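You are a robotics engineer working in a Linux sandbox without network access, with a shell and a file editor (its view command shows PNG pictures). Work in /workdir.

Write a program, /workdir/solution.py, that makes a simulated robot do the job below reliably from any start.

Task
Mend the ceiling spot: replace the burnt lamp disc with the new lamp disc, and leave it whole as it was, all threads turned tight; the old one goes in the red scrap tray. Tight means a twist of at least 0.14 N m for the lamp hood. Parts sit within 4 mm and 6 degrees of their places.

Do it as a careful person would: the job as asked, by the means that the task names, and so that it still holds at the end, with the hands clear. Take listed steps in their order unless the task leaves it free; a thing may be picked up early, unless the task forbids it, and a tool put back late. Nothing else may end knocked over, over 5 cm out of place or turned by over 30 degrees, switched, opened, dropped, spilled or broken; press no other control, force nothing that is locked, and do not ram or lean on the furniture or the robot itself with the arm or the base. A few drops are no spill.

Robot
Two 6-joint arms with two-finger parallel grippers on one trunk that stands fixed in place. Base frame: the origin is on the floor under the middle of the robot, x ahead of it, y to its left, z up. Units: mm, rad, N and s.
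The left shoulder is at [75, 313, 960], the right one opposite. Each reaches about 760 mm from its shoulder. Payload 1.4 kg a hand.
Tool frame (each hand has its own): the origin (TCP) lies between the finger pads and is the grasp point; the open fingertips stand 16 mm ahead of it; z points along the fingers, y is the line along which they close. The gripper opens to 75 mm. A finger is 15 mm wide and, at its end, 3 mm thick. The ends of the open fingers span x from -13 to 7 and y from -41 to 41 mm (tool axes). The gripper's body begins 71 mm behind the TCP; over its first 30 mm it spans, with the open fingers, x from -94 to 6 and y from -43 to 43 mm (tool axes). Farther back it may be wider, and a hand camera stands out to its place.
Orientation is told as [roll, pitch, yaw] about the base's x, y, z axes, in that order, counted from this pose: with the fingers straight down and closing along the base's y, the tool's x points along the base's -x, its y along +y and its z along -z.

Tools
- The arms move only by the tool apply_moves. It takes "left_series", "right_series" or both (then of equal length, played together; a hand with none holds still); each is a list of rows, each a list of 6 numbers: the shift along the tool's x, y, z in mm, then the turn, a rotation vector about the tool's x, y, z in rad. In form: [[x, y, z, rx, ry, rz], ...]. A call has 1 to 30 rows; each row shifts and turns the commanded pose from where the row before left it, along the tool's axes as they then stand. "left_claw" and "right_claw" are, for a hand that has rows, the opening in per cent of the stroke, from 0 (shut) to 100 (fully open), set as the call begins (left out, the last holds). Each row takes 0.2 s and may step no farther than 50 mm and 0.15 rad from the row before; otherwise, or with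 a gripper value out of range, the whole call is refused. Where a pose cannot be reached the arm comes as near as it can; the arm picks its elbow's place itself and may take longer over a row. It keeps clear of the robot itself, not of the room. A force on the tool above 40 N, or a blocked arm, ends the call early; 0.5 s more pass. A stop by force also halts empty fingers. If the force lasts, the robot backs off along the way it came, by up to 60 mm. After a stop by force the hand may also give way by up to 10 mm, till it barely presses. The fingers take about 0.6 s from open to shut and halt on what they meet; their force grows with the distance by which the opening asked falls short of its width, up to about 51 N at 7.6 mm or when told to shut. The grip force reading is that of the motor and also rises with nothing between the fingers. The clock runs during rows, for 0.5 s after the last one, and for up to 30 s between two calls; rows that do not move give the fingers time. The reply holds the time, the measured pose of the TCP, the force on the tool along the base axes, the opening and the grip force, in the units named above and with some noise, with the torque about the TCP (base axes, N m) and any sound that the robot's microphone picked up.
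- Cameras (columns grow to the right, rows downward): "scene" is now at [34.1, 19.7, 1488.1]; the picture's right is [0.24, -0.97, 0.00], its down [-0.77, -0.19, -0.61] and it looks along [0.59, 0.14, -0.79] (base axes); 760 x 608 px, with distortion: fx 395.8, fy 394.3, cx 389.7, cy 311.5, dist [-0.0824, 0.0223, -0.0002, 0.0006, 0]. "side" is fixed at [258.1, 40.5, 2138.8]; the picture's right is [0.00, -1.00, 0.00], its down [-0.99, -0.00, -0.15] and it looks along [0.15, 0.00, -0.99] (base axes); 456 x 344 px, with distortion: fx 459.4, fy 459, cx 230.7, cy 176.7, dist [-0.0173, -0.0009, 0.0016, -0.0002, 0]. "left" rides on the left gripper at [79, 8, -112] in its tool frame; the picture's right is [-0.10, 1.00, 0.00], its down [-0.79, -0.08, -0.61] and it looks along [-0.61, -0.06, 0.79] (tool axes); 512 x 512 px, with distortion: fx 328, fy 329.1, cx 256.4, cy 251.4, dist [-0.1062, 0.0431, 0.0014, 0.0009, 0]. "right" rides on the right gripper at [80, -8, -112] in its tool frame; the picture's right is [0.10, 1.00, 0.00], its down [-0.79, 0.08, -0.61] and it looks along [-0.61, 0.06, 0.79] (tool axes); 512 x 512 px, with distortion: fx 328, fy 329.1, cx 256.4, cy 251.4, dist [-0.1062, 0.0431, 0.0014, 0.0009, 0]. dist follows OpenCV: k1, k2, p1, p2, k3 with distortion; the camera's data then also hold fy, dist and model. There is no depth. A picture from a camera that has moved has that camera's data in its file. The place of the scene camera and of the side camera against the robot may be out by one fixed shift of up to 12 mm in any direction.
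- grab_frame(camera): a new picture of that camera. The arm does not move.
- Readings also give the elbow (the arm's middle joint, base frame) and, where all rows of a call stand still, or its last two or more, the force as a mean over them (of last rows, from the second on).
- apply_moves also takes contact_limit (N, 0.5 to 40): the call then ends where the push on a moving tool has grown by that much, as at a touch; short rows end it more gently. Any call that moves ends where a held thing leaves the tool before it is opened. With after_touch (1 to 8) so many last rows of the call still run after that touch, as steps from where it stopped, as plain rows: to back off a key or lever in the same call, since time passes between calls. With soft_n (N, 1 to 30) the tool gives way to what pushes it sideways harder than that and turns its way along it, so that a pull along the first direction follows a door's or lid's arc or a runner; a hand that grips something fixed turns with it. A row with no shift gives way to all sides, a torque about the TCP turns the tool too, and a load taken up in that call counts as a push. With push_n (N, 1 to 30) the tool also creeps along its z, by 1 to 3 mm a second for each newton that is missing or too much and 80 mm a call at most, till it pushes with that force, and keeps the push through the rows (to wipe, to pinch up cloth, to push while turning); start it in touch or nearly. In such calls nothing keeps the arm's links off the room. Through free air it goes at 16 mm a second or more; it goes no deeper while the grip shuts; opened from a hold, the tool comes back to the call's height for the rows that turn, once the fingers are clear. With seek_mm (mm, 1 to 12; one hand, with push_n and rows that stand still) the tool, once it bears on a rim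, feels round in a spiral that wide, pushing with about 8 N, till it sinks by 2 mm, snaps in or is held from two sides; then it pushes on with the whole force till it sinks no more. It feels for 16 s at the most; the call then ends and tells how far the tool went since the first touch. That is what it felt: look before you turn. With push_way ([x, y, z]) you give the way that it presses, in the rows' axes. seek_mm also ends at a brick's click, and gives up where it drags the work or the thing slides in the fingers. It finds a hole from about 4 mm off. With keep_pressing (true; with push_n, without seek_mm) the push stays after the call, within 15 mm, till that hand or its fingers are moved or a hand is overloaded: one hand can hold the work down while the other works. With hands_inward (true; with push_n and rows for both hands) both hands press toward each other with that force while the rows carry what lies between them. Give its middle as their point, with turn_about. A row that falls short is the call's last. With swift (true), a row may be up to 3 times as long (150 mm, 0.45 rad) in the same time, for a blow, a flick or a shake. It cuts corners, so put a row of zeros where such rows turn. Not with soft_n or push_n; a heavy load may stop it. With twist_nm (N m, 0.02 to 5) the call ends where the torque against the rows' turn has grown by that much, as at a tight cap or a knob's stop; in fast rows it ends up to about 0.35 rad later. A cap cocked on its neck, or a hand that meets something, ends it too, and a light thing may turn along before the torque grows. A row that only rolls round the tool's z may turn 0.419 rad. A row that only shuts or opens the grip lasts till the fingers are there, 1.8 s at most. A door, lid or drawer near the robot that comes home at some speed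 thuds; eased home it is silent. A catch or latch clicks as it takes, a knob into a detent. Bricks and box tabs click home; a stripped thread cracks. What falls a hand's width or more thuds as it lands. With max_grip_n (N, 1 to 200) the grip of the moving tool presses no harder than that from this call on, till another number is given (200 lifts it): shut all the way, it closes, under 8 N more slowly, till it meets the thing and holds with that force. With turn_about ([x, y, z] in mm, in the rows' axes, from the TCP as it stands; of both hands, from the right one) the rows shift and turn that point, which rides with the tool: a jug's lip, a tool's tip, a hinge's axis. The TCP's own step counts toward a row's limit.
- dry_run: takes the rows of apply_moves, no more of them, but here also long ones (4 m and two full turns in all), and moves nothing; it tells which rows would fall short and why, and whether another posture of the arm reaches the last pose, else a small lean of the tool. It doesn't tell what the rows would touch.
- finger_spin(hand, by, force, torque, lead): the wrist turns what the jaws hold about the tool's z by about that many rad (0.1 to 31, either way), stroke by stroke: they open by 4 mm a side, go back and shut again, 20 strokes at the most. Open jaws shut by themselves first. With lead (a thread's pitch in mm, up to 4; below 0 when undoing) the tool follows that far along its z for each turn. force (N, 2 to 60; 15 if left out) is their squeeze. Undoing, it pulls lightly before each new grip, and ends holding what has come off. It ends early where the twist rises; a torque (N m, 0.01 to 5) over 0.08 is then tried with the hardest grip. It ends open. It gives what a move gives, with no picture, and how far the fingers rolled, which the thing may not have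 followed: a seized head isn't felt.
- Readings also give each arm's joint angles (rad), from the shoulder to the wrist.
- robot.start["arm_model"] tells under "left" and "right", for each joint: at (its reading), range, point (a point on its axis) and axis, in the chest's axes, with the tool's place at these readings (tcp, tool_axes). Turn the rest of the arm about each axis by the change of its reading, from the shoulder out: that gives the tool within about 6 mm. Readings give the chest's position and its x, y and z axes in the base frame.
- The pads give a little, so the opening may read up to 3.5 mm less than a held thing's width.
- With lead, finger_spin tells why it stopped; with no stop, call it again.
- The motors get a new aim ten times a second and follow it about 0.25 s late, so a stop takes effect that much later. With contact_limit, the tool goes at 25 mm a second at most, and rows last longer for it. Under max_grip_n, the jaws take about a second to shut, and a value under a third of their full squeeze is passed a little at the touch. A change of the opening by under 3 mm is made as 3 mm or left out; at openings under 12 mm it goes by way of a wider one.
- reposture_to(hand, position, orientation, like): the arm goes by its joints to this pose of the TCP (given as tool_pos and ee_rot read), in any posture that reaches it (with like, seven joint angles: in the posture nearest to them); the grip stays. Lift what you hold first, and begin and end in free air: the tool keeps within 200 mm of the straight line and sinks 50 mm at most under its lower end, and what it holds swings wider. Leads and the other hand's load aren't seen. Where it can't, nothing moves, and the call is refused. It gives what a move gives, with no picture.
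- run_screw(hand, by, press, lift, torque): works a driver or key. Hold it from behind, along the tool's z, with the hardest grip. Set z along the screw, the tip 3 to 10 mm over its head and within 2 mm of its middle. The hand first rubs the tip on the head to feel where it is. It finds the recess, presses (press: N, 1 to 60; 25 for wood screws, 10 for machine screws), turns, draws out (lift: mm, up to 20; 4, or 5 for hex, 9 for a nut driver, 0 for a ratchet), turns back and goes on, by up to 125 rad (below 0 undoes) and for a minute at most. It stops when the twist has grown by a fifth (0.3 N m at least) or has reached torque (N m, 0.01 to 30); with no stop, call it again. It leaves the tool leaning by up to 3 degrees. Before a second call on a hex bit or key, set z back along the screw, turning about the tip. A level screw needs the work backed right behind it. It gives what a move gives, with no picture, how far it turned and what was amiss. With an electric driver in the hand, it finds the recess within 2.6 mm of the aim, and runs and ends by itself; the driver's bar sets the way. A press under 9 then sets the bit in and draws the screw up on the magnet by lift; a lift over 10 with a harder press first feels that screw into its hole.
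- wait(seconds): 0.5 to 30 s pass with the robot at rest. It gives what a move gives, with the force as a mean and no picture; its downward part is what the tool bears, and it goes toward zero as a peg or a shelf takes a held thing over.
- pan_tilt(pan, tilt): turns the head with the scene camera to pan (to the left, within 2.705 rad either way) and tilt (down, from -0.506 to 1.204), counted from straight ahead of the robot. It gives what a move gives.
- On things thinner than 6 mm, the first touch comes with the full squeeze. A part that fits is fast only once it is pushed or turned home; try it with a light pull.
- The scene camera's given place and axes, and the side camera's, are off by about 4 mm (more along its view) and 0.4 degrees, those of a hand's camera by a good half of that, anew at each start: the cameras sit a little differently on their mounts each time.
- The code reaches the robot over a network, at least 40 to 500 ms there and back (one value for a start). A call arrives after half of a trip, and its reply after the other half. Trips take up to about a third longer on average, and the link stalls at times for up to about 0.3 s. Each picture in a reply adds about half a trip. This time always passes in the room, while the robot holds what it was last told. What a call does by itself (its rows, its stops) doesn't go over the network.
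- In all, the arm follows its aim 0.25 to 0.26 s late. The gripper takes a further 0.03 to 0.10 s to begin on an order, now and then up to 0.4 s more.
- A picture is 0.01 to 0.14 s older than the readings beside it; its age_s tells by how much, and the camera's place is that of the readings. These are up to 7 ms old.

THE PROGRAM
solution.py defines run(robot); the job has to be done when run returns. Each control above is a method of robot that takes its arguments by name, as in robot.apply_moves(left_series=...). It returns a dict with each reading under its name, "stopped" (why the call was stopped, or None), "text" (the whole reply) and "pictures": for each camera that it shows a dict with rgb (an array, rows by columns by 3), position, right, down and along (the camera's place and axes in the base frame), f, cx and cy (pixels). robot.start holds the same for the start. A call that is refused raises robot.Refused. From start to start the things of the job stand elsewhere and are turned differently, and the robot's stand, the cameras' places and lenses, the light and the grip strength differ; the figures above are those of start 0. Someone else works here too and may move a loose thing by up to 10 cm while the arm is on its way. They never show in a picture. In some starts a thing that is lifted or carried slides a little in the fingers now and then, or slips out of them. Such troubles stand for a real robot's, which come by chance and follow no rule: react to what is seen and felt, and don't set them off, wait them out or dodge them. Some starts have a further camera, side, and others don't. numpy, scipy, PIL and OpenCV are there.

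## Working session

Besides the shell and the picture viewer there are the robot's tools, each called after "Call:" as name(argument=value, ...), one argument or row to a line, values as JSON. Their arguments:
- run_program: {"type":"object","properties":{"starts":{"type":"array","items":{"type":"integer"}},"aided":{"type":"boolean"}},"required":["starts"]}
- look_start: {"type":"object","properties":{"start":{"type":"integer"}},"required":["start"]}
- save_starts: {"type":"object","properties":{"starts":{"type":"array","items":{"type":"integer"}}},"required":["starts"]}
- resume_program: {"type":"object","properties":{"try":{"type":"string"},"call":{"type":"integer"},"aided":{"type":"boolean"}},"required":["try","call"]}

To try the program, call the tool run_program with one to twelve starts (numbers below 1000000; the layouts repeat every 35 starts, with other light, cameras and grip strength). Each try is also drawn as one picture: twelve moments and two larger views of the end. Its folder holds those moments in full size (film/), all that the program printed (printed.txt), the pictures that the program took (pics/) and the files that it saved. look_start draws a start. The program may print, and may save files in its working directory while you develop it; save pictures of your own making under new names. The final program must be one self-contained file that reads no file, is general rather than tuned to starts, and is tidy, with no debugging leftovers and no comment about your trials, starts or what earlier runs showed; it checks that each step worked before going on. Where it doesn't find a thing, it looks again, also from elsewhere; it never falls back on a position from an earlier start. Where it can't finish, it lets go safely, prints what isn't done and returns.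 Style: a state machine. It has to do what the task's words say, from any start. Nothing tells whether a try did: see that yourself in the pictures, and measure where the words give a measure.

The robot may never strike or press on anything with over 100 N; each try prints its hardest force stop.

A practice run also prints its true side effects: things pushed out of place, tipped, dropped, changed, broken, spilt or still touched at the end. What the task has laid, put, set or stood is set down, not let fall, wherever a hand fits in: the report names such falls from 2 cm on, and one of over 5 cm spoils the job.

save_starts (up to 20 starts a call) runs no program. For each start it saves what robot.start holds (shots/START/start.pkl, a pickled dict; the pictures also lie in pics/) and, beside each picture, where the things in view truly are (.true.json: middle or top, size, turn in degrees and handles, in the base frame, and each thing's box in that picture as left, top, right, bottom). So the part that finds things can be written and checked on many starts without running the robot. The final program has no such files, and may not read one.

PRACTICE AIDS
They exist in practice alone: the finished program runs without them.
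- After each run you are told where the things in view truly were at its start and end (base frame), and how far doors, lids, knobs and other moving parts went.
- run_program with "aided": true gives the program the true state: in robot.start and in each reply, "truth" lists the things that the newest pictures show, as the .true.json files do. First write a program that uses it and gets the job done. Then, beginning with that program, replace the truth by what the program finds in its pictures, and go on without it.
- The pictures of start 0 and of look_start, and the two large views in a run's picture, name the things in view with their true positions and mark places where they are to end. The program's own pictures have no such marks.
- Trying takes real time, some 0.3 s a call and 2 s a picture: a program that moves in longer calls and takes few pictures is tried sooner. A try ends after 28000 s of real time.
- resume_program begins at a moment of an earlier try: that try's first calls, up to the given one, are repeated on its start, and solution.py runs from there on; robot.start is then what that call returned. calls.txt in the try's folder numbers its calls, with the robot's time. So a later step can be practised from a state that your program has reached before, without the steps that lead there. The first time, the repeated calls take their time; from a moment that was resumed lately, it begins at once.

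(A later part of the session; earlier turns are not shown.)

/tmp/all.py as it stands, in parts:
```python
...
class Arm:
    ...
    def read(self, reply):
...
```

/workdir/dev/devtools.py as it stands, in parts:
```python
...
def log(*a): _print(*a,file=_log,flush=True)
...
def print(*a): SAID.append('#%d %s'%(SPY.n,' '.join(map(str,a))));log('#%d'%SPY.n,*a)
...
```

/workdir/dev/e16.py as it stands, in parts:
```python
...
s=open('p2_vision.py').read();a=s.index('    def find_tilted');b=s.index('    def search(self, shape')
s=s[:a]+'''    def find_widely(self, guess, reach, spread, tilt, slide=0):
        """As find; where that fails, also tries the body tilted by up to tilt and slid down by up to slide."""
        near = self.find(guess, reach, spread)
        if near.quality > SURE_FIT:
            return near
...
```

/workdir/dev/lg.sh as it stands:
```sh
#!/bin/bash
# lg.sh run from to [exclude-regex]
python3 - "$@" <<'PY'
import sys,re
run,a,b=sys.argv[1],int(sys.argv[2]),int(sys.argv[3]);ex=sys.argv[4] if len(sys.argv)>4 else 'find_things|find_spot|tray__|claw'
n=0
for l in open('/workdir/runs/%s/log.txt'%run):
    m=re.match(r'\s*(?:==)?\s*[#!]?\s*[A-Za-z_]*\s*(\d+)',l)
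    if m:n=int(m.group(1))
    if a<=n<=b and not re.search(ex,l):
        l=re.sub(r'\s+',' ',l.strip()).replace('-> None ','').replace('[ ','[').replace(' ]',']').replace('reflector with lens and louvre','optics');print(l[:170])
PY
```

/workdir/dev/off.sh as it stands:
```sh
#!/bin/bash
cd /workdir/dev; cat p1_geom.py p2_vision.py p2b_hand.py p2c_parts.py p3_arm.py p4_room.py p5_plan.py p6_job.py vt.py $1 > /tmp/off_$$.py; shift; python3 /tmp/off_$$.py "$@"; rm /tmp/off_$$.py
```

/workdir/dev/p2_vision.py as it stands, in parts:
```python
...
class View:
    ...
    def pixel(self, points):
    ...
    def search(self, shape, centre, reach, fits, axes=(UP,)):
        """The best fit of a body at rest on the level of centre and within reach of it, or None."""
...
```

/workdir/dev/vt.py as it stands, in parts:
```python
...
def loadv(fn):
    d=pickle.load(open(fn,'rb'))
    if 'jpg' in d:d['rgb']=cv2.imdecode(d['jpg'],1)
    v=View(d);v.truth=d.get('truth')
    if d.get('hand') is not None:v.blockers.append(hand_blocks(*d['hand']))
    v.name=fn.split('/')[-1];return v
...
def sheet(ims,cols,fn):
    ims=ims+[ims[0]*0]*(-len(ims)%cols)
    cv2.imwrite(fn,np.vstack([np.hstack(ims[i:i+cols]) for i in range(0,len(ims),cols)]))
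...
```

Call:
run_program(
  starts=[79,80,82,83,84,85,86,87,88,89,90,91],
  aided=true,
)

```text
start 79: the program ran to its end; ended at 758 s after 332 calls; force stops 0; side effects: none; picture: runs/043_start79/film.png
truly, at the start (base frame, mm): spot lamp base middle [369.0, 194.0, 769.0], turned -8.0 degrees; new lamp disc middle [254.0, 296.0, 749.0], turned 51.0 degrees; frosted lens middle [369.0, 194.0, 830.0], turned -8.0 degrees; louvre middle [369.0, 194.0, 841.0], turned -8.0 degrees; lamp hood middle [369.0, 194.0, 817.0], turned -8.0 degrees; red scrap tray top [509.0, 28.0, 744.0], turned -45.0 degrees; scrap tray middle [509.0, 28.0, 751.0], turned -45.0 degrees; leaflet middle [585.0, 479.0, 873.0], turned -50.0 degrees; spout middle [63.0, 556.0, 754.0], turned -5.0 degrees
truly, at the end (base frame, mm): 
#98 DROP hood in set_down foot [390. 281. 195.] from [386. 193. 788.]
#142 DROP burnt in lay_in_tray foot [392. 189. 108.] from [386. 192. 795.]
#332 Done: the new disc is in, the hood is tight and the burnt disc lies in the tray.
#332 end clock 757 pics 103 cpu 50

start 80: the program ran to its end; ended at 802 s after 388 calls; force stops 0; side effects: spot burnt was dropped, not set down; picture: runs/043_start80/film.png
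truly, at the start (base frame, mm): spot lamp base middle [528.0, 109.0, 769.0], turned 5.0 degrees; new lamp disc middle [261.0, 69.0, 749.0], turned -93.0 degrees; frosted lens middle [528.0, 109.0, 830.0], turned 5.0 degrees; louvre middle [528.0, 109.0, 841.0], turned 5.0 degrees; lamp hood middle [528.0, 109.0, 817.0], turned 5.0 degrees; red scrap tray top [509.0, -113.0, 744.0], turned -45.0 degrees; scrap tray middle [509.0, -113.0, 751.0], turned -45.0 degrees; leaflet middle [540.0, 368.0, 873.0], turned -49.0 degrees
truly, at the end (base frame, mm): spot lamp base middle [528.0, 109.0, 769.0], turned 5.0 degrees; new lamp disc middle [529.0, 109.0, 801.0], turned -44.0 degrees; frosted lens middle [530.0, 110.0, 830.0], turned 5.0 degrees; louvre middle [530.0, 110.0, 841.0], turned 5.0 degrees; lamp hood middle [528.0, 109.0, 817.0], turned 123.0 degrees; burnt lamp disc middle [506.0, -84.0, 753.0], turned -24.0 degrees; red scrap tray top [509.0, -113.0, 744.0], turned -45.0 degrees; press top middle [127.0, 566.0, 750.0], turned -45.0 degrees; leaflet middle [540.0, 368.0, 873.0], turned -49.0 degrees; scrap tray middle [509.0, -113.0, 751.0], turned -45.0 degrees; pump body middle [-49.0, 586.0, 769.0], turned -45.0 degrees; leaflet middle [147.0, 784.0, 873.0], turned -45.0 degrees
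#154 DROP burnt in lay_in_tray foot [526.  -4. 124.] from [534. 110. 792.]
#195 DROP burnt in lay_in_tray foot [518. -79.  87.] from [520.  -1. 740.]
#388 Done: the new disc is in, the hood is tight and the burnt disc lies in the tray.
#388 end clock 801 pics 128 cpu 55

start 82: the program ran to its end; ended at 700 s after 356 calls; force stops 0; side effects: none; picture: runs/043_start82/film.png
truly, at the start (base frame, mm): spot lamp base middle [383.0, 211.0, 769.0], turned -45.0 degrees; new lamp disc middle [492.0, 42.0, 749.0], turned -80.0 degrees; frosted lens middle [383.0, 211.0, 830.0], turned -45.0 degrees; louvre middle [383.0, 211.0, 841.0], turned -45.0 degrees; lamp hood middle [383.0, 211.0, 817.0], turned -45.0 degrees; red scrap tray top [580.0, -42.0, 744.0], turned -45.0 degrees; spout middle [134.0, 485.0, 754.0], turned -5.0 degrees; leaflet middle [546.0, 377.0, 873.0], turned -28.0 degrees; scrap tray middle [580.0, -42.0, 751.0], turned -45.0 degrees; vent cap middle [49.0, 530.0, 748.0], turned -45.0 degrees; press top middle [198.0, 636.0, 750.0], turned -45.0 degrees
truly, at the end (base frame, mm): spot lamp base middle [384.0, 210.0, 769.0], turned -47.0 degrees; new lamp disc middle [384.0, 210.0, 801.0], turned -46.0 degrees; frosted lens middle [384.0, 211.0, 830.0], turned -46.0 degrees; louvre middle [384.0, 211.0, 841.0], turned -47.0 degrees; lamp hood middle [384.0, 210.0, 817.0], turned 62.0 degrees; burnt lamp disc middle [583.0, -42.0, 753.0], turned -64.0 degrees; red scrap tray top [580.0, -42.0, 744.0], turned -45.0 degrees; spout middle [134.0, 485.0, 754.0], turned -5.0 degrees; leaflet middle [546.0, 377.0, 873.0], turned -28.0 degrees; press top middle [198.0, 636.0, 750.0], turned -45.0 degrees; vent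 cap middle [49.0, 530.0, 748.0], turned -45.0 degrees; pump body middle [22.0, 657.0, 769.0], turned -45.0 degrees
#121 DROP refle+lens+louvr in set_down foot [455. 166. 146.] from [374. 206. 809.]
#183 DROP new d in mount foot [484.  32.  81.] from [481.  33. 747.]
#356 Done: the new disc is in, the hood is tight and the burnt disc lies in the tray.
#356 end clock 700 pics 114 cpu 69

start 83: the program ran to its end; ended at 725 s after 366 calls; force stops 0; side effects: none; picture: runs/043_start83/film.png
truly, at the start (base frame, mm): spot lamp base middle [459.0, 105.0, 769.0], turned -69.0 degrees; new lamp disc middle [300.0, 73.0, 749.0], turned -55.0 degrees; louvre middle [459.0, 105.0, 841.0], turned -69.0 degrees; lamp hood middle [459.0, 105.0, 817.0], turned -69.0 degrees; red scrap tray top [544.0, -148.0, 744.0], turned -45.0 degrees; scrap tray middle [544.0, -148.0, 751.0], turned -45.0 degrees; leaflet middle [639.0, 229.0, 873.0], turned -51.0 degrees; press top middle [163.0, 530.0, 750.0], turned -45.0 degrees
truly, at the end (base frame, mm): spot lamp base middle [461.0, 104.0, 769.0], turned -70.0 degrees; new lamp disc middle [462.0, 104.0, 801.0], turned -31.0 degrees; louvre middle [463.0, 104.0, 841.0], turned -60.0 degrees; lamp hood middle [461.0, 104.0, 817.0], turned 66.0 degrees; burnt lamp disc middle [544.0, -148.0, 753.0], turned -82.0 degrees; red scrap tray top [544.0, -149.0, 744.0], turned -45.0 degrees; press top middle [163.0, 530.0, 750.0], turned -45.0 degrees; pump body middle [-13.0, 550.0, 769.0], turned -45.0 degrees; leaflet middle [183.0, 749.0, 873.0], turned -45.0 degrees; scrap tray middle [544.0, -149.0, 751.0], turned -45.0 degrees; leaflet middle [639.0, 229.0, 873.0], turned -51.0 degrees
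#152 DROP burnt in lay_in_tray foot [476.  21. 115.] from [450. 107. 797.]
#196 DROP new d in mount foot [344.  88. 125.] from [291.  73. 743.]
#366 Done: the new disc is in, the hood is tight and the burnt disc lies in the tray.
#366 end clock 725 pics 118 cpu 55

start 84: the program ran to its end; ended at 809 s after 385 calls; force stops 0; side effects: none; picture: runs/043_start84/film.png
truly, at the start (base frame, mm): spot lamp base middle [435.0, 218.0, 769.0], turned -48.0 degrees; new lamp disc middle [593.0, 129.0, 749.0], turned 93.0 degrees; frosted lens middle [435.0, 218.0, 830.0], turned -48.0 degrees; louvre middle [435.0, 218.0, 841.0], turned -48.0 degrees; lamp hood middle [435.0, 218.0, 817.0], turned -48.0 degrees; red scrap tray top [615.0, -7.0, 744.0], turned -45.0 degrees; spout middle [169.0, 521.0, 754.0], turned -5.0 degrees; scrap tray middle [615.0, -7.0, 751.0], turned -45.0 degrees; riser pipe middle [180.0, 612.0, 770.0], turned -45.0 degrees; leaflet middle [656.0, 397.0, 873.0], turned -52.0 degrees
truly, at the end (base frame, mm): spot lamp base middle [437.0, 219.0, 769.0], turned -48.0 degrees; new lamp disc middle [436.0, 220.0, 801.0], turned 98.0 degrees; reflector middle [473.0, 98.0, 752.0], turned -63.0 degrees; frosted lens middle [473.0, 98.0, 766.0], turned -71.0 degrees; louvre middle [473.0, 97.0, 777.0], turned -71.0 degrees; lamp hood middle [410.0, 702.0, 768.0], turned -93.0 degrees; burnt lamp disc middle [623.0, -8.0, 753.0], turned -51.0 degrees; red scrap tray top [615.0, -7.0, 744.0], turned -45.0 degrees; spout middle [169.0, 521.0, 754.0], turned -5.0 degrees; riser pipe middle [180.0, 612.0, 770.0], turned -45.0 degrees; press top middle [233.0, 672.0, 750.0], turned -45.0 degrees
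#98 DROP hood in set_down foot [437. 221. 194.] from [454. 217. 788.]
#190 DROP refle+lens+louvr in mount foot [491.  96. 121.] from [487.  98. 744.]
#224 search: the hood is not where it was
#261 search: the hood is not where it was
#301 search: the hood is not where it was
... 1 more
#381 search: not found: reflector, louvre
#385 Not done: the reflector is not in place; the lens is not in place; the louvre is not in place; the hood i
#385 end clock 809 pics 144 cpu 142

start 85: the program ran to its end; ended at 655 s after 347 calls; force stops 0; side effects: none; picture: runs/043_start85/film.png
truly, at the start (base frame, mm): spot lamp base middle [488.0, 80.0, 769.0], turned -87.0 degrees; new lamp disc middle [290.0, 83.0, 749.0], turned 77.0 degrees; louvre middle [488.0, 80.0, 841.0], turned -87.0 degrees; lamp hood middle [488.0, 80.0, 817.0], turned -87.0 degrees; red scrap tray top [544.0, -78.0, 744.0], turned -45.0 degrees; leaflet middle [569.0, 291.0, 873.0], turned -49.0 degrees; scrap tray middle [544.0, -78.0, 751.0], turned -45.0 degrees
truly, at the end (base frame, mm): spot lamp base middle [485.0, 81.0, 769.0], turned -88.0 degrees; new lamp disc middle [486.0, 81.0, 801.0], turned 100.0 degrees; louvre middle [486.0, 81.0, 841.0], turned -90.0 degrees; lamp hood middle [485.0, 81.0, 817.0], turned -2.0 degrees; burnt lamp disc middle [530.0, -76.0, 753.0], turned -26.0 degrees; red scrap tray top [545.0, -77.0, 744.0], turned -45.0 degrees; press top middle [163.0, 601.0, 750.0], turned -45.0 degrees; vent cap middle [14.0, 495.0, 748.0], turned -45.0 degrees; leaflet middle [569.0, 291.0, 873.0], turned -49.0 degrees; pump body middle [-13.0, 621.0, 769.0], turned -45.0 degrees; scrap tray middle [545.0, -77.0, 751.0], turned -45.0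 degrees
#152 DROP burnt in lay_in_tray foot [498.  59. 130.] from [486.  77. 795.]
#231 put_on: the hood is not where it was
#347 Done: the new disc is in, the hood is tight and the burnt disc lies in the tray.
#347 end clock 654 pics 112 cpu 52

start 86: the program ran to its end; ended at 428 s after 239 calls; force stops 0; side effects: none; picture: runs/043_start86/film.png
truly, at the start (base frame, mm): spot lamp base middle [413.0, 135.0, 769.0], turned -56.0 degrees; new lamp disc middle [289.0, 371.0, 749.0], turned 110.0 degrees; frosted lens middle [413.0, 135.0, 830.0], turned -56.0 degrees; louvre middle [413.0, 135.0, 841.0], turned -56.0 degrees; lamp hood middle [413.0, 135.0, 817.0], turned -56.0 degrees; red scrap tray top [509.0, -42.0, 744.0], turned -45.0 degrees; scrap tray middle [509.0, -42.0, 751.0], turned -45.0 degrees; leaflet middle [500.0, 451.0, 873.0], turned -34.0 degrees
truly, at the end (base frame, mm): spot lamp base middle [412.0, 134.0, 769.0], turned -54.0 degrees; new lamp disc middle [412.0, 134.0, 801.0], turned 30.0 degrees; reflector middle [412.0, 134.0, 816.0], turned -55.0 degrees; frosted lens middle [412.0, 134.0, 830.0], turned -55.0 degrees; louvre middle [412.0, 134.0, 841.0], turned -55.0 degrees; lamp hood middle [367.0, 219.0, 769.0], turned 77.0 degrees; burnt lamp disc middle [510.0, -42.0, 753.0], turned -54.0 degrees; red scrap tray top [509.0, -42.0, 744.0], turned -45.0 degrees; leaflet middle [500.0, 451.0, 873.0], turned -34.0 degrees; spout middle [63.0, 485.0, 754.0], turned -5.0 degrees; riser pipe middle [74.0, 576.0, 770.0], turned -45.0 degrees; press top middle [127.0, 636.0, 750.0], turned -45.0 degrees; vent cap middle [-21.0, 530.0, 748.0], turned -45.0 degrees; scrap tray middle [509.0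, -42.0, 751.0], turned -45.0 degrees
#217 DROP hood in mount foot [321. 228. 103.] from [312. 230. 743.]
#229 put_on: no arm can carry the hood
#231 put_on: no arm can carry the hood
#233 put_on: no arm can carry the hood
#235 put_on: no arm can carry the hood
... 1 more
#239 put_on: no arm can carry the hood
#239 Not done: the hood is not in place; the hood is not tightened
#239 end clock 427 pics 83 cpu 31

start 87: the program ran to its end; ended at 496 s after 281 calls; force stops 0; side effects: none; picture: runs/043_start87/film.png
truly, at the start (base frame, mm): spot lamp base middle [503.0, 101.0, 769.0], turned -102.0 degrees; new lamp disc middle [476.0, -21.0, 749.0], turned -98.0 degrees; frosted lens middle [503.0, 101.0, 830.0], turned -102.0 degrees; louvre middle [503.0, 101.0, 841.0], turned -102.0 degrees; lamp hood middle [503.0, 101.0, 817.0], turned -102.0 degrees; red scrap tray top [614.0, -119.0, 744.0], turned 47.0 degrees; spout middle [588.0, 348.0, 754.0], turned -50.0 degrees; scrap tray middle [614.0, -119.0, 751.0], turned 47.0 degrees
truly, at the end (base frame, mm): spot lamp base middle [503.0, 105.0, 769.0], turned -99.0 degrees; new lamp disc middle [504.0, 104.0, 801.0], turned -85.0 degrees; reflector middle [504.0, 104.0, 816.0], turned -100.0 degrees; frosted lens middle [504.0, 104.0, 830.0], turned -100.0 degrees; louvre middle [504.0, 104.0, 841.0], turned -100.0 degrees; lamp hood middle [443.0, 227.0, 769.0], turned 62.0 degrees; burnt lamp disc middle [619.0, -116.0, 753.0], turned -124.0 degrees; red scrap tray top [614.0, -119.0, 744.0], turned 47.0 degrees; vent cap middle [560.0, 440.0, 748.0], turned -90.0 degrees; spout middle [588.0, 348.0, 754.0], turned -50.0 degrees
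#98 DROP hood in set_down foot [515. 200. 190.] from [515. 105. 790.]
#162 DROP burnt in lay_in_tray foot [517. 108. 101.] from [515. 106. 797.]
#260 put_on: the hood is not where it was
#275 put_on: no arm can carry the hood
#277 put_on: no arm can carry the hood
... 1 more
#281 put_on: no arm can carry the hood
#281 Not done: the hood is not in place; the hood is not tightened
#281 end clock 496 pics 99 cpu 53

start 88: the program ran to its end; ended at 440 s after 240 calls; force stops 0; side effects: none; picture: runs/043_start88/film.png
truly, at the start (base frame, mm): spot lamp base middle [545.0, 156.0, 769.0], turned -135.0 degrees; new lamp disc middle [357.0, 49.0, 749.0], turned 162.0 degrees; frosted lens middle [545.0, 156.0, 830.0], turned -135.0 degrees; louvre middle [545.0, 156.0, 841.0], turned -135.0 degrees; lamp hood middle [545.0, 156.0, 817.0], turned -135.0 degrees; red scrap tray top [380.0, -190.0, 744.0], turned -90.0 degrees; scrap tray middle [380.0, -190.0, 751.0], turned -90.0 degrees; spout middle [438.0, 498.0, 754.0], turned -50.0 degrees
truly, at the end (base frame, mm): spot lamp base middle [547.0, 157.0, 769.0], turned -134.0 degrees; new lamp disc middle [547.0, 157.0, 801.0], turned -175.0 degrees; reflector middle [547.0, 157.0, 816.0], turned -145.0 degrees; frosted lens middle [547.0, 157.0, 830.0], turned -145.0 degrees; louvre middle [547.0, 157.0, 841.0], turned -145.0 degrees; lamp hood middle [325.0, -91.0, 769.0], turned -115.0 degrees; burnt lamp disc middle [385.0, -193.0, 753.0], turned 163.0 degrees; red scrap tray top [380.0, -190.0, 744.0], turned -90.0 degrees; scrap tray middle [380.0, -190.0, 751.0], turned -90.0 degrees; spout middle [438.0, 498.0, 754.0], turned -50.0 degrees; riser pipe middle [510.0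, 555.0, 770.0], turned -90.0 degrees
#118 DROP refle+lens+louvr in set_down foot [503.  63. 135.] from [559. 156. 806.]
#220 DROP hood in mount foot [425. 197. 103.] from [433. 194. 742.]
#232 put_on: no arm can carry the hood
#234 put_on: no arm can carry the hood
#236 put_on: no arm can carry the hood
... 1 more
#240 put_on: no arm can carry the hood
#240 Not done: the hood is not in place; the hood is not tightened
#240 end clock 440 pics 82 cpu 37

start 89: the program ran to its end; ended at 662 s after 329 calls; force stops 0; side effects: none; picture: runs/043_start89/film.png
truly, at the start (base frame, mm): spot lamp base middle [468.0, 33.0, 769.0], turned -49.0 degrees; new lamp disc middle [324.0, 91.0, 749.0], turned 54.0 degrees; frosted lens middle [468.0, 33.0, 830.0], turned -49.0 degrees; louvre middle [468.0, 33.0, 841.0], turned -49.0 degrees; lamp hood middle [468.0, 33.0, 817.0], turned -49.0 degrees; red scrap tray top [544.0, -148.0, 744.0], turned -45.0 degrees; scrap tray middle [544.0, -148.0, 751.0], turned -45.0 degrees; leaflet middle [565.0, 328.0, 873.0], turned -51.0 degrees
truly, at the end (base frame, mm): spot lamp base middle [465.0, 35.0, 769.0], turned -51.0 degrees; new lamp disc middle [465.0, 35.0, 801.0], turned 55.0 degrees; frosted lens middle [464.0, 36.0, 830.0], turned -53.0 degrees; louvre middle [464.0, 36.0, 841.0], turned -53.0 degrees; lamp hood middle [465.0, 35.0, 817.0], turned 62.0 degrees; burnt lamp disc middle [548.0, -149.0, 753.0], turned -58.0 degrees; red scrap tray top [544.0, -148.0, 744.0], turned -45.0 degrees; riser pipe middle [110.0, 470.0, 770.0], turned -45.0 degrees; press top middle [163.0, 530.0, 750.0], turned -45.0 degrees; leaflet middle [565.0, 328.0, 873.0], turned -51.0 degrees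; pump body middle [-13.0, 550.0, 769.0], turned -45.0 degrees; leaflet middle [183.0, 749.0, 873.0], turned -45.0 degrees; scrap tray middle [544.0, -148.0, 751.0], turned -45.0 degrees
#329 Done: the new disc is in, the hood is tight and the burnt disc lies in the tray.
#329 end clock 661 pics 107 cpu 30

start 90: the program ran to its end; ended at 464 s after 238 calls; force stops 0; side effects: none; picture: runs/043_start90/film.png
truly, at the start (base frame, mm): spot lamp base middle [484.0, 80.0, 769.0], turned -75.0 degrees; new lamp disc middle [322.0, 264.0, 749.0], turned -172.0 degrees; frosted lens middle [484.0, 80.0, 830.0], turned -75.0 degrees; louvre middle [484.0, 80.0, 841.0], turned -75.0 degrees; lamp hood middle [484.0, 80.0, 817.0], turned -75.0 degrees; red scrap tray top [513.0, 292.0, 744.0], turned -38.0 degrees; scrap tray middle [513.0, 292.0, 751.0], turned -38.0 degrees; spout middle [134.0, 556.0, 754.0], turned -5.0 degrees; leaflet middle [677.0, 451.0, 873.0], turned -46.0 degrees
truly, at the end (base frame, mm): spot lamp base middle [486.0, 79.0, 769.0], turned -73.0 degrees; new lamp disc middle [486.0, 79.0, 801.0], turned -169.0 degrees; reflector middle [487.0, 79.0, 816.0], turned -76.0 degrees; frosted lens middle [487.0, 78.0, 830.0], turned -76.0 degrees; louvre middle [487.0, 79.0, 841.0], turned -80.0 degrees; lamp hood middle [407.0, 209.0, 769.0], turned 167.0 degrees; burnt lamp disc middle [516.0, 295.0, 753.0], turned -69.0 degrees; red scrap tray top [513.0, 292.0, 744.0], turned -38.0 degrees; spout middle [134.0, 556.0, 754.0], turned -5.0 degrees; scrap tray middle [513.0, 292.0, 751.0], turned -38.0 degrees; press top middle [198.0, 707.0, 750.0], turned -45.0 degrees
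#98 DROP hood in set_down foot [459.  98. 192.] from [487.  83. 790.]
#219 put_on: the hood is not where it was
#230 put_on: no arm can carry the hood
#232 put_on: no arm can carry the hood
#234 put_on: no arm can carry the hood
... 1 more
#238 put_on: no arm can carry the hood
#238 Not done: the hood is not in place; the hood is not tightened
#238 end clock 464 pics 83 cpu 55

start 91: the program ran to its end; ended at 436 s after 214 calls; force stops 0; side effects: spot burnt was dropped, not set down; picture: runs/043_start91/film.png
truly, at the start (base frame, mm): spot lamp base middle [380.0, 107.0, 769.0], turned 4.0 degrees; new lamp disc middle [265.0, 25.0, 749.0], turned 85.0 degrees; frosted lens middle [380.0, 107.0, 830.0], turned 4.0 degrees; louvre middle [380.0, 107.0, 841.0], turned 4.0 degrees; lamp hood middle [380.0, 107.0, 817.0], turned 4.0 degrees; red scrap tray top [545.0, -148.0, 744.0], turned -45.0 degrees; leaflet middle [572.0, 271.0, 873.0], turned -46.0 degrees; scrap tray middle [545.0, -148.0, 751.0], turned -45.0 degrees
truly, at the end (base frame, mm): spot lamp base middle [382.0, 104.0, 769.0], turned 5.0 degrees; new lamp disc middle [265.0, 25.0, 749.0], turned 85.0 degrees; reflector middle [376.0, 201.0, 752.0], turned 36.0 degrees; frosted lens middle [349.0, 240.0, 748.0], turned 24.0 degrees; louvre middle [288.0, 237.0, 748.0], turned -148.0 degrees; lamp hood middle [403.0, -23.0, 776.0], turned 107.0 degrees; burnt lamp disc middle [419.0, 36.0, 749.0], turned 5.0 degrees; red scrap tray top [545.0, -148.0, 744.0], turned -45.0 degrees; press top middle [162.0, 530.0, 750.0], turned -45.0 degrees; leaflet middle [573.0, 271.0, 873.0], turned -46.0 degrees; pump body middle [-13.0, 550.0, 769.0], turned -45.0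 degrees; leaflet middle [183.0, 749.0, 873.0], turned -45.0 degrees; scrap tray middle [545.0, -148.0, 751.0], turned -45.0 degrees
#118 DROP refle+lens+louvr in set_down foot [375. 151. 142.] from [380. 106. 807.]
#163 DROP burnt in lay_in_tray foot [407.  55. 118.] from [379. 106. 794.]
#178 scrap: the burnt disc is not where it was
#191 scrap: the burnt disc is not where it was
#210 scrap: no arm can carry the burnt disc
... 1 more
#214 scrap: no arm can carry the burnt disc
#214 Not done: the burnt disc is not in the tray; the new disc is not in place; the reflector is not in place;
#214 end clock 436 pics 70 cpu 66
```

```bash
cd /workdir/dev; for r in "86 215 229" "88 219 232"; do set -- $r; echo "--- $1"; ./lg.sh 043_start$1 $2 $3 'tray__|claw|measure|find_spot|see_base' | cut -c1-170 | head -30; done
```

```text
--- 86
T 215 hood 321 229 777 y66 t0
find 215 see_part r5 B[311.5 230.3 742.7] ax[0.4 -0.2] q0.70 e85 d [-0.3 1. -1.]
place_part 215 (hood B[311.5 230.3 742.7] ax[0.4 -0.2] q0.70 e85) -> None
#217 DROP hood in mount foot [321. 228. 103.] from [312. 230. 743.]
! 218 apply_moves ['heard: thud']
#219 Trouble in put_on: the left arm was stopped: the held thing left the tool
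== recover 219 t=395
== put_aside 221 t=398
== survey 221 t=398
T 224 hood 367 219 769 y77 t90
search 224 ( [430. 60. 743.65] 430 ) -> B[572.4 309.6 743.7] ax[0. 0.] q0.57 e12
place_part 224 (hood B[572.4 309.6 743.7] ax[0. 0.] q0.57 e12) -> None
== inspect 224 t=402
== survey 226 t=408
find 229 find_again r10 B[571.9 309.9 743.6] ax[-0. -0.] q0.52 e9 d [-0.5 0.3 -0.1]
search 229 ( [430. 60. 743.65] 430 ) -> B[881.5 141.4 743.6] ax[-0. 0.] q0.50 e7
place_part 229 (hood B[881.5 141.4 743.6] ax[-0. 0.] q0.50 e7) -> None
== put_on 229 t=417
carry 229 TROUBLE no arm can carry the hood
#229 Trouble in put_on: no arm can carry the hood
== recover 229 t=417
== put_aside 229 t=417
== survey 229 t=417
--- 88
#220 DROP hood in mount foot [425. 197. 103.] from [433. 194. 742.]
! 221 apply_moves ['heard: thud']
#222 Trouble in put_on: the left arm was stopped: the held thing left the tool
== recover 222 t=412
== put_aside 224 t=414
== survey 224 t=414
T 227 base 547 157 769 y-134 t0 | new disc 547 157 801 y-175 t0 | reflector 547 157 816 y-145 t0 | frosted lens 547 157 830 y-145 t0 | hood 325 -91 769 y-115 t90
search 227 ( [430. 60. 741.88] 430 ) -> B[681.9 -0.4 741.6] ax[-0. -0.] q0.47 e5
place_part 227 (hood B[681.9 -0.4 741.6] ax[-0. -0.] q0.47 e5) -> None
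== inspect 227 t=419
== survey 229 t=424
find 232 find_again r10 B[681.8 -6. 741.9] ax[0. -0.] q0.44 e3 d [-0. -5.6 0.]
search 232 ( [430. 60. 741.88] 430 ) -> B[682.7 -0.1 741.7] ax[-0. -0.] q0.47 e6
place_part 232 (hood B[682.7 -0.1 741.7] ax[-0. -0.] q0.47 e6) -> None
== put_on 232 t=432
carry 232 TROUBLE no arm can carry the hood
#232 Trouble in put_on: no arm can carry the hood
== recover 232 t=432
== put_aside 232 t=432
== survey 232 t=432
```

```bash
cd /workdir/dev; for r in "87 255 275" "90 215 230"; do set -- $r; echo "--- $1"; ./lg.sh 043_start$1 $2 $3 'tray__|claw|measure|find_spot|see_base' | cut -c1-170 | head -30; done; grep -h "T [0-9]* .*hood" ../runs/043_start87/log.txt | tail -6 | cut -c1-200
```

```text
--- 87
T 255 frosted lens 504 104 830 y-100 t0
== survey 255 t=447
find 258 find_again r10 B[606.8 519.1 744.8] ax[-0. 0.] q0.53 e9 d [0.1 0.2 0.1]
place_part 258 (hood B[606.8 519.1 744.8] ax[-0. 0.] q0.53 e9) -> None
== put_on 258 t=452
carry 258 (hood table[607. 519. 745.] base[515. 107. 790.]) -> (0.52 left 0.55 0.18 0.55 -0.40 base[515. 107. 790.])
find 260 see_part r22 B[584.1 535. 741.3] ax[0. 0.] q0.22 e-46 d [-22.8 15.8 -3.5]
search 260 ( [606.84 519.12 744.76] 170 ) -> B[643.9 450.8 746.4] ax[-0.1 0.1] q0.29 e-23
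search 260 ( [606.84 519.12 744.76] 110 ..) -> B[608.7 548.8 771.8] ax[96.2 27.2] q0.48 e16
#260 Trouble in put_on: the hood is not where it was
== recover 260 t=457
== put_aside 263 t=466
== survey 263 t=466
search 266 ( [430. 60. 744.76] 430 ) -> B[701.4 385.5 744.5] ax[-0. -0.] q0.43 e2
search 268 ( [430. 60. 744.76] 430 ) -> B[794.7 -76.1 745.] ax[0. 0.] q0.43 e3
search 270 ( [430. 60. 744.76] 430 ) -> B[832.1 -169.3 745.4] ax[0. -0.] q0.52 e8
place_part 270 (hood B[832.1 -169.3 745.4] ax[0. -0.] q0.52 e8) -> None
== inspect 270 t=476
== survey 272 t=481
find 275 find_again r10 B[840.3 -171.5 746.2] ax[0. -0.] q0.57 e12 d [8.1 -2.3 1.4]
search 275 ( [430. 60. 744.76] 430 ) -> B[838. -171.3 746.5] ax[0. -0.] q0.53 e9
place_part 275 (hood B[838. -171.3 746.5] ax[0. -0.] q0.53 e9) -> None
== put_on 275 t=490
carry 275 TROUBLE no arm can carry the hood
#275 Trouble in put_on: no arm can carry the hood
== recover 275 t=490
== put_aside 275 t=490
== survey 275 t=490
--- 90
find 217 find_again r10 B[637.1 350.7 744.5] ax[0. 0.] q0.47 e5 d [0.6 0.9 0.1]
place_part 217 (hood B[637.1 350.7 744.5] ax[0. 0.] q0.47 e5) -> None
== put_on 217 t=423
carry 217 (hood table[637. 351. 744.] base[487. 82. 789.]) -> (0.64 left 0.55 0.49 0.55 -0.47 base[487. 82. 789.])
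find 219 see_part r22 B[623.1 356.9 743.] ax[0. 0.2] q0.40 e1 d [-14. 6.2 -1.4]
search 219 ( [637.14 350.68 744.39] 170 ) -> B[744.3 445.6 747.2] ax[-0.2 0.2] q0.56 e30
place_part 219 (hood B[744.3 445.6 747.2] ax[-0.2 0.2] q0.56 e30) -> None
#219 Trouble in put_on: the hood is not where it was
== recover 219 t=429
== put_aside 222 t=434
== survey 222 t=434
find 225 find_again r10 B[742.6 440.3 743.7] ax[-0. -0.] q0.12 e-20 d [-1.6 -5.4 -0.7]
search 225 ( [430. 60. 744.39] 430 ) -> B[726.6 296.8 745.4] ax[0. 0.] q0.56 e12
place_part 225 (hood B[726.6 296.8 745.4] ax[0. 0.] q0.56 e12) -> None
== inspect 225 t=439
== survey 227 t=445
find 230 find_again r10 B[728.7 298.5 744.8] ax[0. 0.] q0.52 e9 d [2.1 1.7 0.4]
search 230 ( [430. 60. 744.39] 430 ) -> B[726.6 297.5 745.4] ax[0. 0.] q0.54 e10
place_part 230 (hood B[726.6 297.5 745.4] ax[0. 0.] q0.54 e10) -> None
== put_on 230 t=454
carry 230 TROUBLE no arm can carry the hood
#230 Trouble in put_on: no arm can carry the hood
== recover 230 t=454
== put_aside 230 t=454
== survey 230 t=454
    T 71 base 504 102 769 y-99 t0 | hood 504 102 821 y70 t0
    T 77 frosted lens 504 102 830 y-99 t0 | louvre 504 102 841 y-99 t0 | hood 504 102 821 y-142 t0
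    T 86 hood 504 102 821 y6 t0
    T 94 hood 504 102 822 y6 t0
    T 96 hood 503 103 827 y6 t0
    T 105 reflector 504 102 816 y-99 t0 | hood 443 227 769 y62 t90 | burnt disc 504 102 801 y-99 t0
```

```bash
cd /workdir/runs; python3 - <<'E'
import glob,re,numpy as np,collections
Q=collections.defaultdict(list)
key={'hood':'hood','new d':'new disc','burnt':'burnt disc','refle':'reflector','lens':'frosted lens','louvr':'louvre'}
for r in sorted(glob.glob('03[68]_*')+glob.glob('04[0-3]_*')):
    T={};st=''
    for l in open(r+'/log.txt'):
        if l.startswith('=='):st=l.split()[1]
        m=re.match(r'\s+T (\d+) (.*)',l)
        if m:
            for x in m[2].split(' | '):
                k=re.match(r'(.*?) (-?\d+) (-?\d+) (-?\d+) y-?\d+ t(\d+)',x)
                if k:T[k[1]]=[int(k[i]) for i in (2,3,4,5)]
        m=re.match(r'\s+place_part \d+ \((.*?) B\[([^\]]*)\].* q([\d.]+) e(-?\d+)',l)
        if m and st in('survey','search') and float(m[3])>0:
            t=T.get(key[m[1].split('+')[0]]);p=np.array(m[2].split(),float)
            ok=t is not None and np.hypot(p[0]-t[0],p[1]-t[1])<32
            Q[st,m[1],ok].append(float(m[3]))
for k in sorted(Q):print(k,len(Q[k]),np.percentile(Q[k],[0,2,10,50,100]).round(2))
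for r in sorted(glob.glob('043_*')):
    t=open(r+'/log.txt').read()
    for m in re.finditer(r'#(\d+) DROP (\S+)',t):
        rest=t[m.end():];k=re.search(r'\n\s+T \d+ (.*)',rest);print(r[-2:],m[1],m[2][:5],'->',k[1][:210])
E
```

```text
('search', 'hood', np.False_) 1 [0.57 0.57 0.57 0.57 0.57]
('search', 'hood', np.True_) 4 [0.67 0.67 0.68 0.73 0.76]
('search', 'lens', np.False_) 1 [0.46 0.46 0.46 0.46 0.46]
('search', 'lens', np.True_) 1 [0.81 0.81 0.81 0.81 0.81]
('search', 'louvr', np.False_) 2 [0.47 0.47 0.48 0.51 0.55]
('search', 'louvr', np.True_) 2 [0.76 0.76 0.78 0.84 0.91]
('search', 'refle', np.False_) 2 [0.46 0.46 0.46 0.47 0.48]
('search', 'refle', np.True_) 1 [0.57 0.57 0.57 0.57 0.57]
('search', 'refle+lens', np.True_) 2 [0.67 0.67 0.68 0.7  0.72]
('search', 'refle+lens+louvr', np.True_) 2 [0.61 0.62 0.64 0.74 0.86]
('survey', 'burnt', np.False_) 4 [0.45 0.45 0.46 0.48 0.59]
('survey', 'burnt', np.True_) 10 [0.56 0.56 0.56 0.65 0.7 ]
('survey', 'hood', np.False_) 53 [0.45 0.45 0.46 0.51 0.57]
('survey', 'hood', np.True_) 373 [0.79 0.8  0.85 0.9  0.97]
('survey', 'lens', np.False_) 7 [0.65 0.65 0.66 0.66 0.68]
('survey', 'lens', np.True_) 9 [0.51 0.51 0.52 0.54 0.59]
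('survey', 'louvr', np.False_) 1 [0.58 0.58 0.58 0.58 0.58]
('survey', 'louvr', np.True_) 12 [0.93 0.93 0.93 0.96 0.97]
('survey', 'new d', np.True_) 426 [0.49 0.52 0.56 0.63 0.85]
('survey', 'refle', np.False_) 4 [0.51 0.51 0.52 0.55 0.55]
('survey', 'refle', np.True_) 8 [0.56 0.56 0.56 0.56 0.57]
('survey', 'refle+lens', np.True_) 2 [0.62 0.62 0.62 0.62 0.62]
('survey', 'refle+lens+louvr', np.True_) 216 [0.67 0.79 0.82 0.89 0.96]
79 98 hood -> reflector 370 193 816 y-6 t0 | hood 373 279 776 y116 t0 | burnt disc 370 193 801 y-6 t0
79 142 burnt -> burnt disc 435 115 749 y80 t180
80 154 burnt -> burnt disc 513 -3 749 y-4 t0
80 195 burnt -> burnt disc 506 -84 753 y-24 t0
82 121 refle -> reflector 461 174 752 y-37 t0 | frosted lens 462 174 766 y-43 t0 | louvre 462 173 777 y-44 t0
82 183 new -> new disc 507 31 749 y-80 t0
83 152 burnt -> burnt disc 474 12 749 y-73 t0
83 196 new -> new disc 351 86 749 y-49 t0
84 98 hood -> base 437 218 769 y-48 t0 | reflector 438 219 816 y-47 t0 | frosted lens 439 219 830 y-50 t0 | louvre 439 218 841 y-50 t0 | hood 410 702 768 y-93 t90 | burnt disc 437 219 801 y-47 t0
84 190 refle -> reflector 473 98 752 y-63 t0 | frosted lens 473 98 766 y-71 t0 | louvre 473 97 777 y-71 t0
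85 152 burnt -> burnt disc 530 -76 753 y-26 t180 | red scrap tray 545 -77 744 y-45 t0 | scrap tray 545 -77 751 y-45 t0
86 217 hood -> hood 367 219 769 y77 t90
87 98 hood -> reflector 504 102 816 y-99 t0 | hood 443 227 769 y62 t90 | burnt disc 504 102 801 y-99 t0
87 162 burnt -> burnt disc 504 103 801 y-99 t0
88 118 refle -> reflector 494 63 752 y-146 t0 | frosted lens 494 63 766 y-146 t0 | louvre 494 63 777 y-146 t0
88 220 hood -> base 547 157 769 y-134 t0 | new disc 547 157 801 y-175 t0 | reflector 547 157 816 y-145 t0 | frosted lens 547 157 830 y-145 t0 | hood 325 -91 769 y-115 t90
90 98 hood -> reflector 486 79 816 y-74 t0 | frosted lens 487 78 830 y-74 t0 | louvre 487 78 841 y-70 t0 | hood 407 209 769 y167 t90 | burnt disc 486 79 801 y-73 t0
91 118 refle -> reflector 376 201 752 y36 t180 | frosted lens 349 240 748 y24 t180 | louvre 288 237 748 y-148 t0 | burnt disc 382 104 801 y5 t0
91 163 burnt -> burnt disc 419 36 749 y5 t0
```

```bash
cd /workdir/dev; ./lg.sh 043_start91 120 212 'tray__|claw|measure|find |glide|see_hold' | cut -c1-150 | head -50; ls ../runs/043_start91/v1[2-4]*.pkl | xargs -n1 basename | tr '\n' ' '
```

```text
#120 Trouble in take_off: the left arm was stopped: the held thing left the tool
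== recover 120 t=245
== put_aside 122 t=247
== survey 122 t=247
T 125 reflector 376 201 752 y36 t180 | frosted lens 349 240 748 y24 t180 | louvre 288 237 748 y-148 t0 | burnt disc 382 104 801 y5 t0
place_part 125 (new d B[262. 25.5 741.8] ax[-0. -0.] q0.66 e14) -> None
place_part 125 (hood B[399.8 -22.3 741.6] ax[-0. -0.] q0.93 e38) -> None
== inspect 125 t=252
== survey 127 t=257
place_part 130 (new d B[261.9 25.9 741.8] ax[-0. -0.] q0.64 e13) -> None
place_part 130 (hood B[399.6 -21.9 741.7] ax[-0. -0.] q0.93 e38) -> None
== search 130 t=267
small_things 130 () -> ([116. 624. 741.78] [156. 540. 741.78] [288. 240. 741.78] [348. 240. 741.78] [452. 652. 741.78] [880. 104. 741.78])
search 132 ( [348. 240. 741.78] 170 ) -> B[370.6 204.8 742.1] ax[-0.1 0.] q0.57 e21
search 132 ( [348. 240. 741.78] 170 ) -> B[331. 247.1 740.4] ax[0.1 -0.] q0.53 e20
search 132 ( [348. 240. 741.78] 170 ) -> B[320.3 249.1 742.5] ax[-0. 0.] q0.36 e-8
search 132 ( [348. 240. 741.78] 170 ) -> B[341.8 243.6 740.] ax[0.1 -0.] q0.81 e52
search 132 ( [348. 240. 741.78] 170 ) -> B[341.1 243.7 741.5] ax[-0.1 0.] q0.44 e6
search 132 ( [348. 240. 741.78] 170 ) -> B[283.8 240.7 741.3] ax[-0. 0.] q0.91 e65
place_part 132 (louvr B[283.8 240.7 741.3] ax[-0. 0.] q0.91 e65) -> None
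place_part 132 (lens B[341.8 243.6 740.] ax[0.1 -0.] q0.81 e52) -> None
place_part 132 (refle B[370.6 204.8 742.1] ax[-0.1 0.] q0.57 e21) -> None
== take_off 133 t=278
carry 133 (burnt base[380. 106. 794.] tray[546. -147. 746.]) -> (0.64 right 0.40 0.90 0.40 0.50 tray[546. -147. 746.])
calibrate 151 (right B[379.7 105.6 741.8] ax[0. 0.] q0.00 e0 8 3) [-4. 10. -2. -32. 2. -14. 0. 1. 1. 2. 5. 0.] [-3.74 -0.95 -0.16] [388.81 104.46 738.
T 161 burnt disc 382 103 809 y5 t0
#163 DROP burnt in lay_in_tray foot [407. 55. 118.] from [379. 106. 794.]
! 164 apply_moves ['heard: thud']
#165 Trouble in take_off: the right arm was stopped: the held thing left the tool
== recover 165 t=325
== put_aside 168 t=329
== survey 168 t=329
T 171 burnt disc 419 36 749 y5 t0
place_part 171 (new d B[261.1 26.7 741.8] ax[-0. -0.] q0.66 e14) -> None
place_part 171 (hood B[398.9 -21.1 741.6] ax[-0. -0.] q0.92 e38) -> None
place_part 171 (louvr B[283.4 238.8 741.7] ax[0. 0.] q0.96 e30) -> None
place_part 171 (lens B[342.5 240.2 741.7] ax[-0. -0.] q0.52 e6) -> None
place_part 171 (refle B[372.2 203.3 741.8] ax[-0. -0.] q0.56 e8) -> None
search 171 ( [544.88 -146.82 745.78] 45 ) -> None
holds_disc 171 -> False
search 171 ( [430. 60. 741.78] 430 ) -> B[413.5 37.8 741.6] ax[-0. 0.] q0.66 e14
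place_part 171 (burnt B[413.5 37.8 741.6] ax[-0. 0.] q0.66 e14) -> None
== inspect 171 t=333
== survey 173 t=339
place_part 176 (new d B[261.4 25.3 741.9] ax[-0. -0.] q0.61 e11) -> None
place_part 176 (hood B[399.2 -22.6 741.7] ax[-0. -0.] q0.92 e38) -> None
place_part 176 (louvr B[283.8 237.4 741.7] ax[0. 0.] q0.96 e30) -> None
place_part 176 (lens B[342.7 238.4 741.8] ax[-0. -0.] q0.56 e8) -> None
place_part 176 (refle B[372.7 201.8 741.8] ax[-0. -0.] q0.57 e9) -> None
place_part 176 (burnt B[413.4 36.5 741.7] ax[-0. 0.] q0.65 e13) -> None
v127.pkl v132.pkl v135.pkl v137.pkl v139.pkl v141.pkl v143.pkl v145.pkl v147.pkl v149.pkl 
```

```bash
cd /workdir/dev; ./lg.sh 043_start91 176 212 'tray__|claw|measure|glide|see_hold|find_|place_part|search|==' | cut -c1-150 | head -20; cat > t49.py <<'E'
def crop(fn,pts,half=75,out=390):
    v=loadv('/workdir/runs/'+fn+'.pkl');ims=[]
    for p in pts:
        c=v.pixel(np.array(p,float));z=out/2/half;M=np.array([[z,0,out/2-z*c[0]],[0,z,out/2-z*c[1]]])
        im=(255*(v.rgb/255.)**.65).astype('uint8')[...,::-1];im=cv2.warpAffine(np.ascontiguousarray(im),M,(out,out),flags=cv2.INTER_CUBIC)[::-1,::-1].copy();cv2.putText(im,fn[-12:],(4,16),0,.5,(0,255,255),1);ims.append(im)
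    return ims
ims=crop('043_start91/v132',[(371,204,753),(342,243,748),(284,240,748)],45)+crop('043_start91/v178',[(413,36,750)],150)
ims+=crop('043_start91/v143',[(371,204,753)],60)+crop('040_start46/v323',[(328,98,830)],60)+crop('040_start46/v298',[(328,98,830)],70)+crop('043_start91/v191',[(413,36,750)],150)
sheet(ims,4,'/tmp/s.png')
E
./off.sh t49.py
```

```text
carry 176 (burnt table[413. 36. 742.] tray[545. -148. 746.]) -> (0.58 right 0.26 1.56 0.26 0.50 tray[545. -148. 746.])
find 178 see_part r22 B[416.4 37.5 739.9] ax[-0. 0.] q0.41 e1 d [3.1 1. -1.9]
holds_disc 178 -> False
#178 Trouble in scrap: the burnt disc is not where it was
holds_disc 184 -> False
find 186 see_base r22 B[379.4 104.7 742.8] ax[-0.1 0.1] q0.76 e54 d [0.1 -0.2 1.]
carry 189 (burnt table[414. 36. 742.] tray[546. -149. 746.]) -> (0.99 right 0.40 1.36 0.40 0.50 tray[546. -149. 746.])
find 191 see_part r22 B[419.1 36.2 737.6] ax[0. 0.1] q0.32 e-14 d [5.6 0. -4.2]
holds_disc 191 -> False
#191 Trouble in scrap: the burnt disc is not where it was
holds_disc 197 -> False
holds_disc 199 -> False
holds_disc 201 -> False
find 203 see_base r22 B[379.1 104.7 743.] ax[-0.1 0.] q0.80 e60 d [-0.4 -0.1 1.2]
holds_disc 206 -> False
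holds_disc 208 -> False
holds_disc 210 -> False
carry 210 TROUBLE no arm can carry the burnt disc
#210 Trouble in scrap: no arm can carry the burnt disc
carry 212 TROUBLE no arm can carry the burnt disc
```

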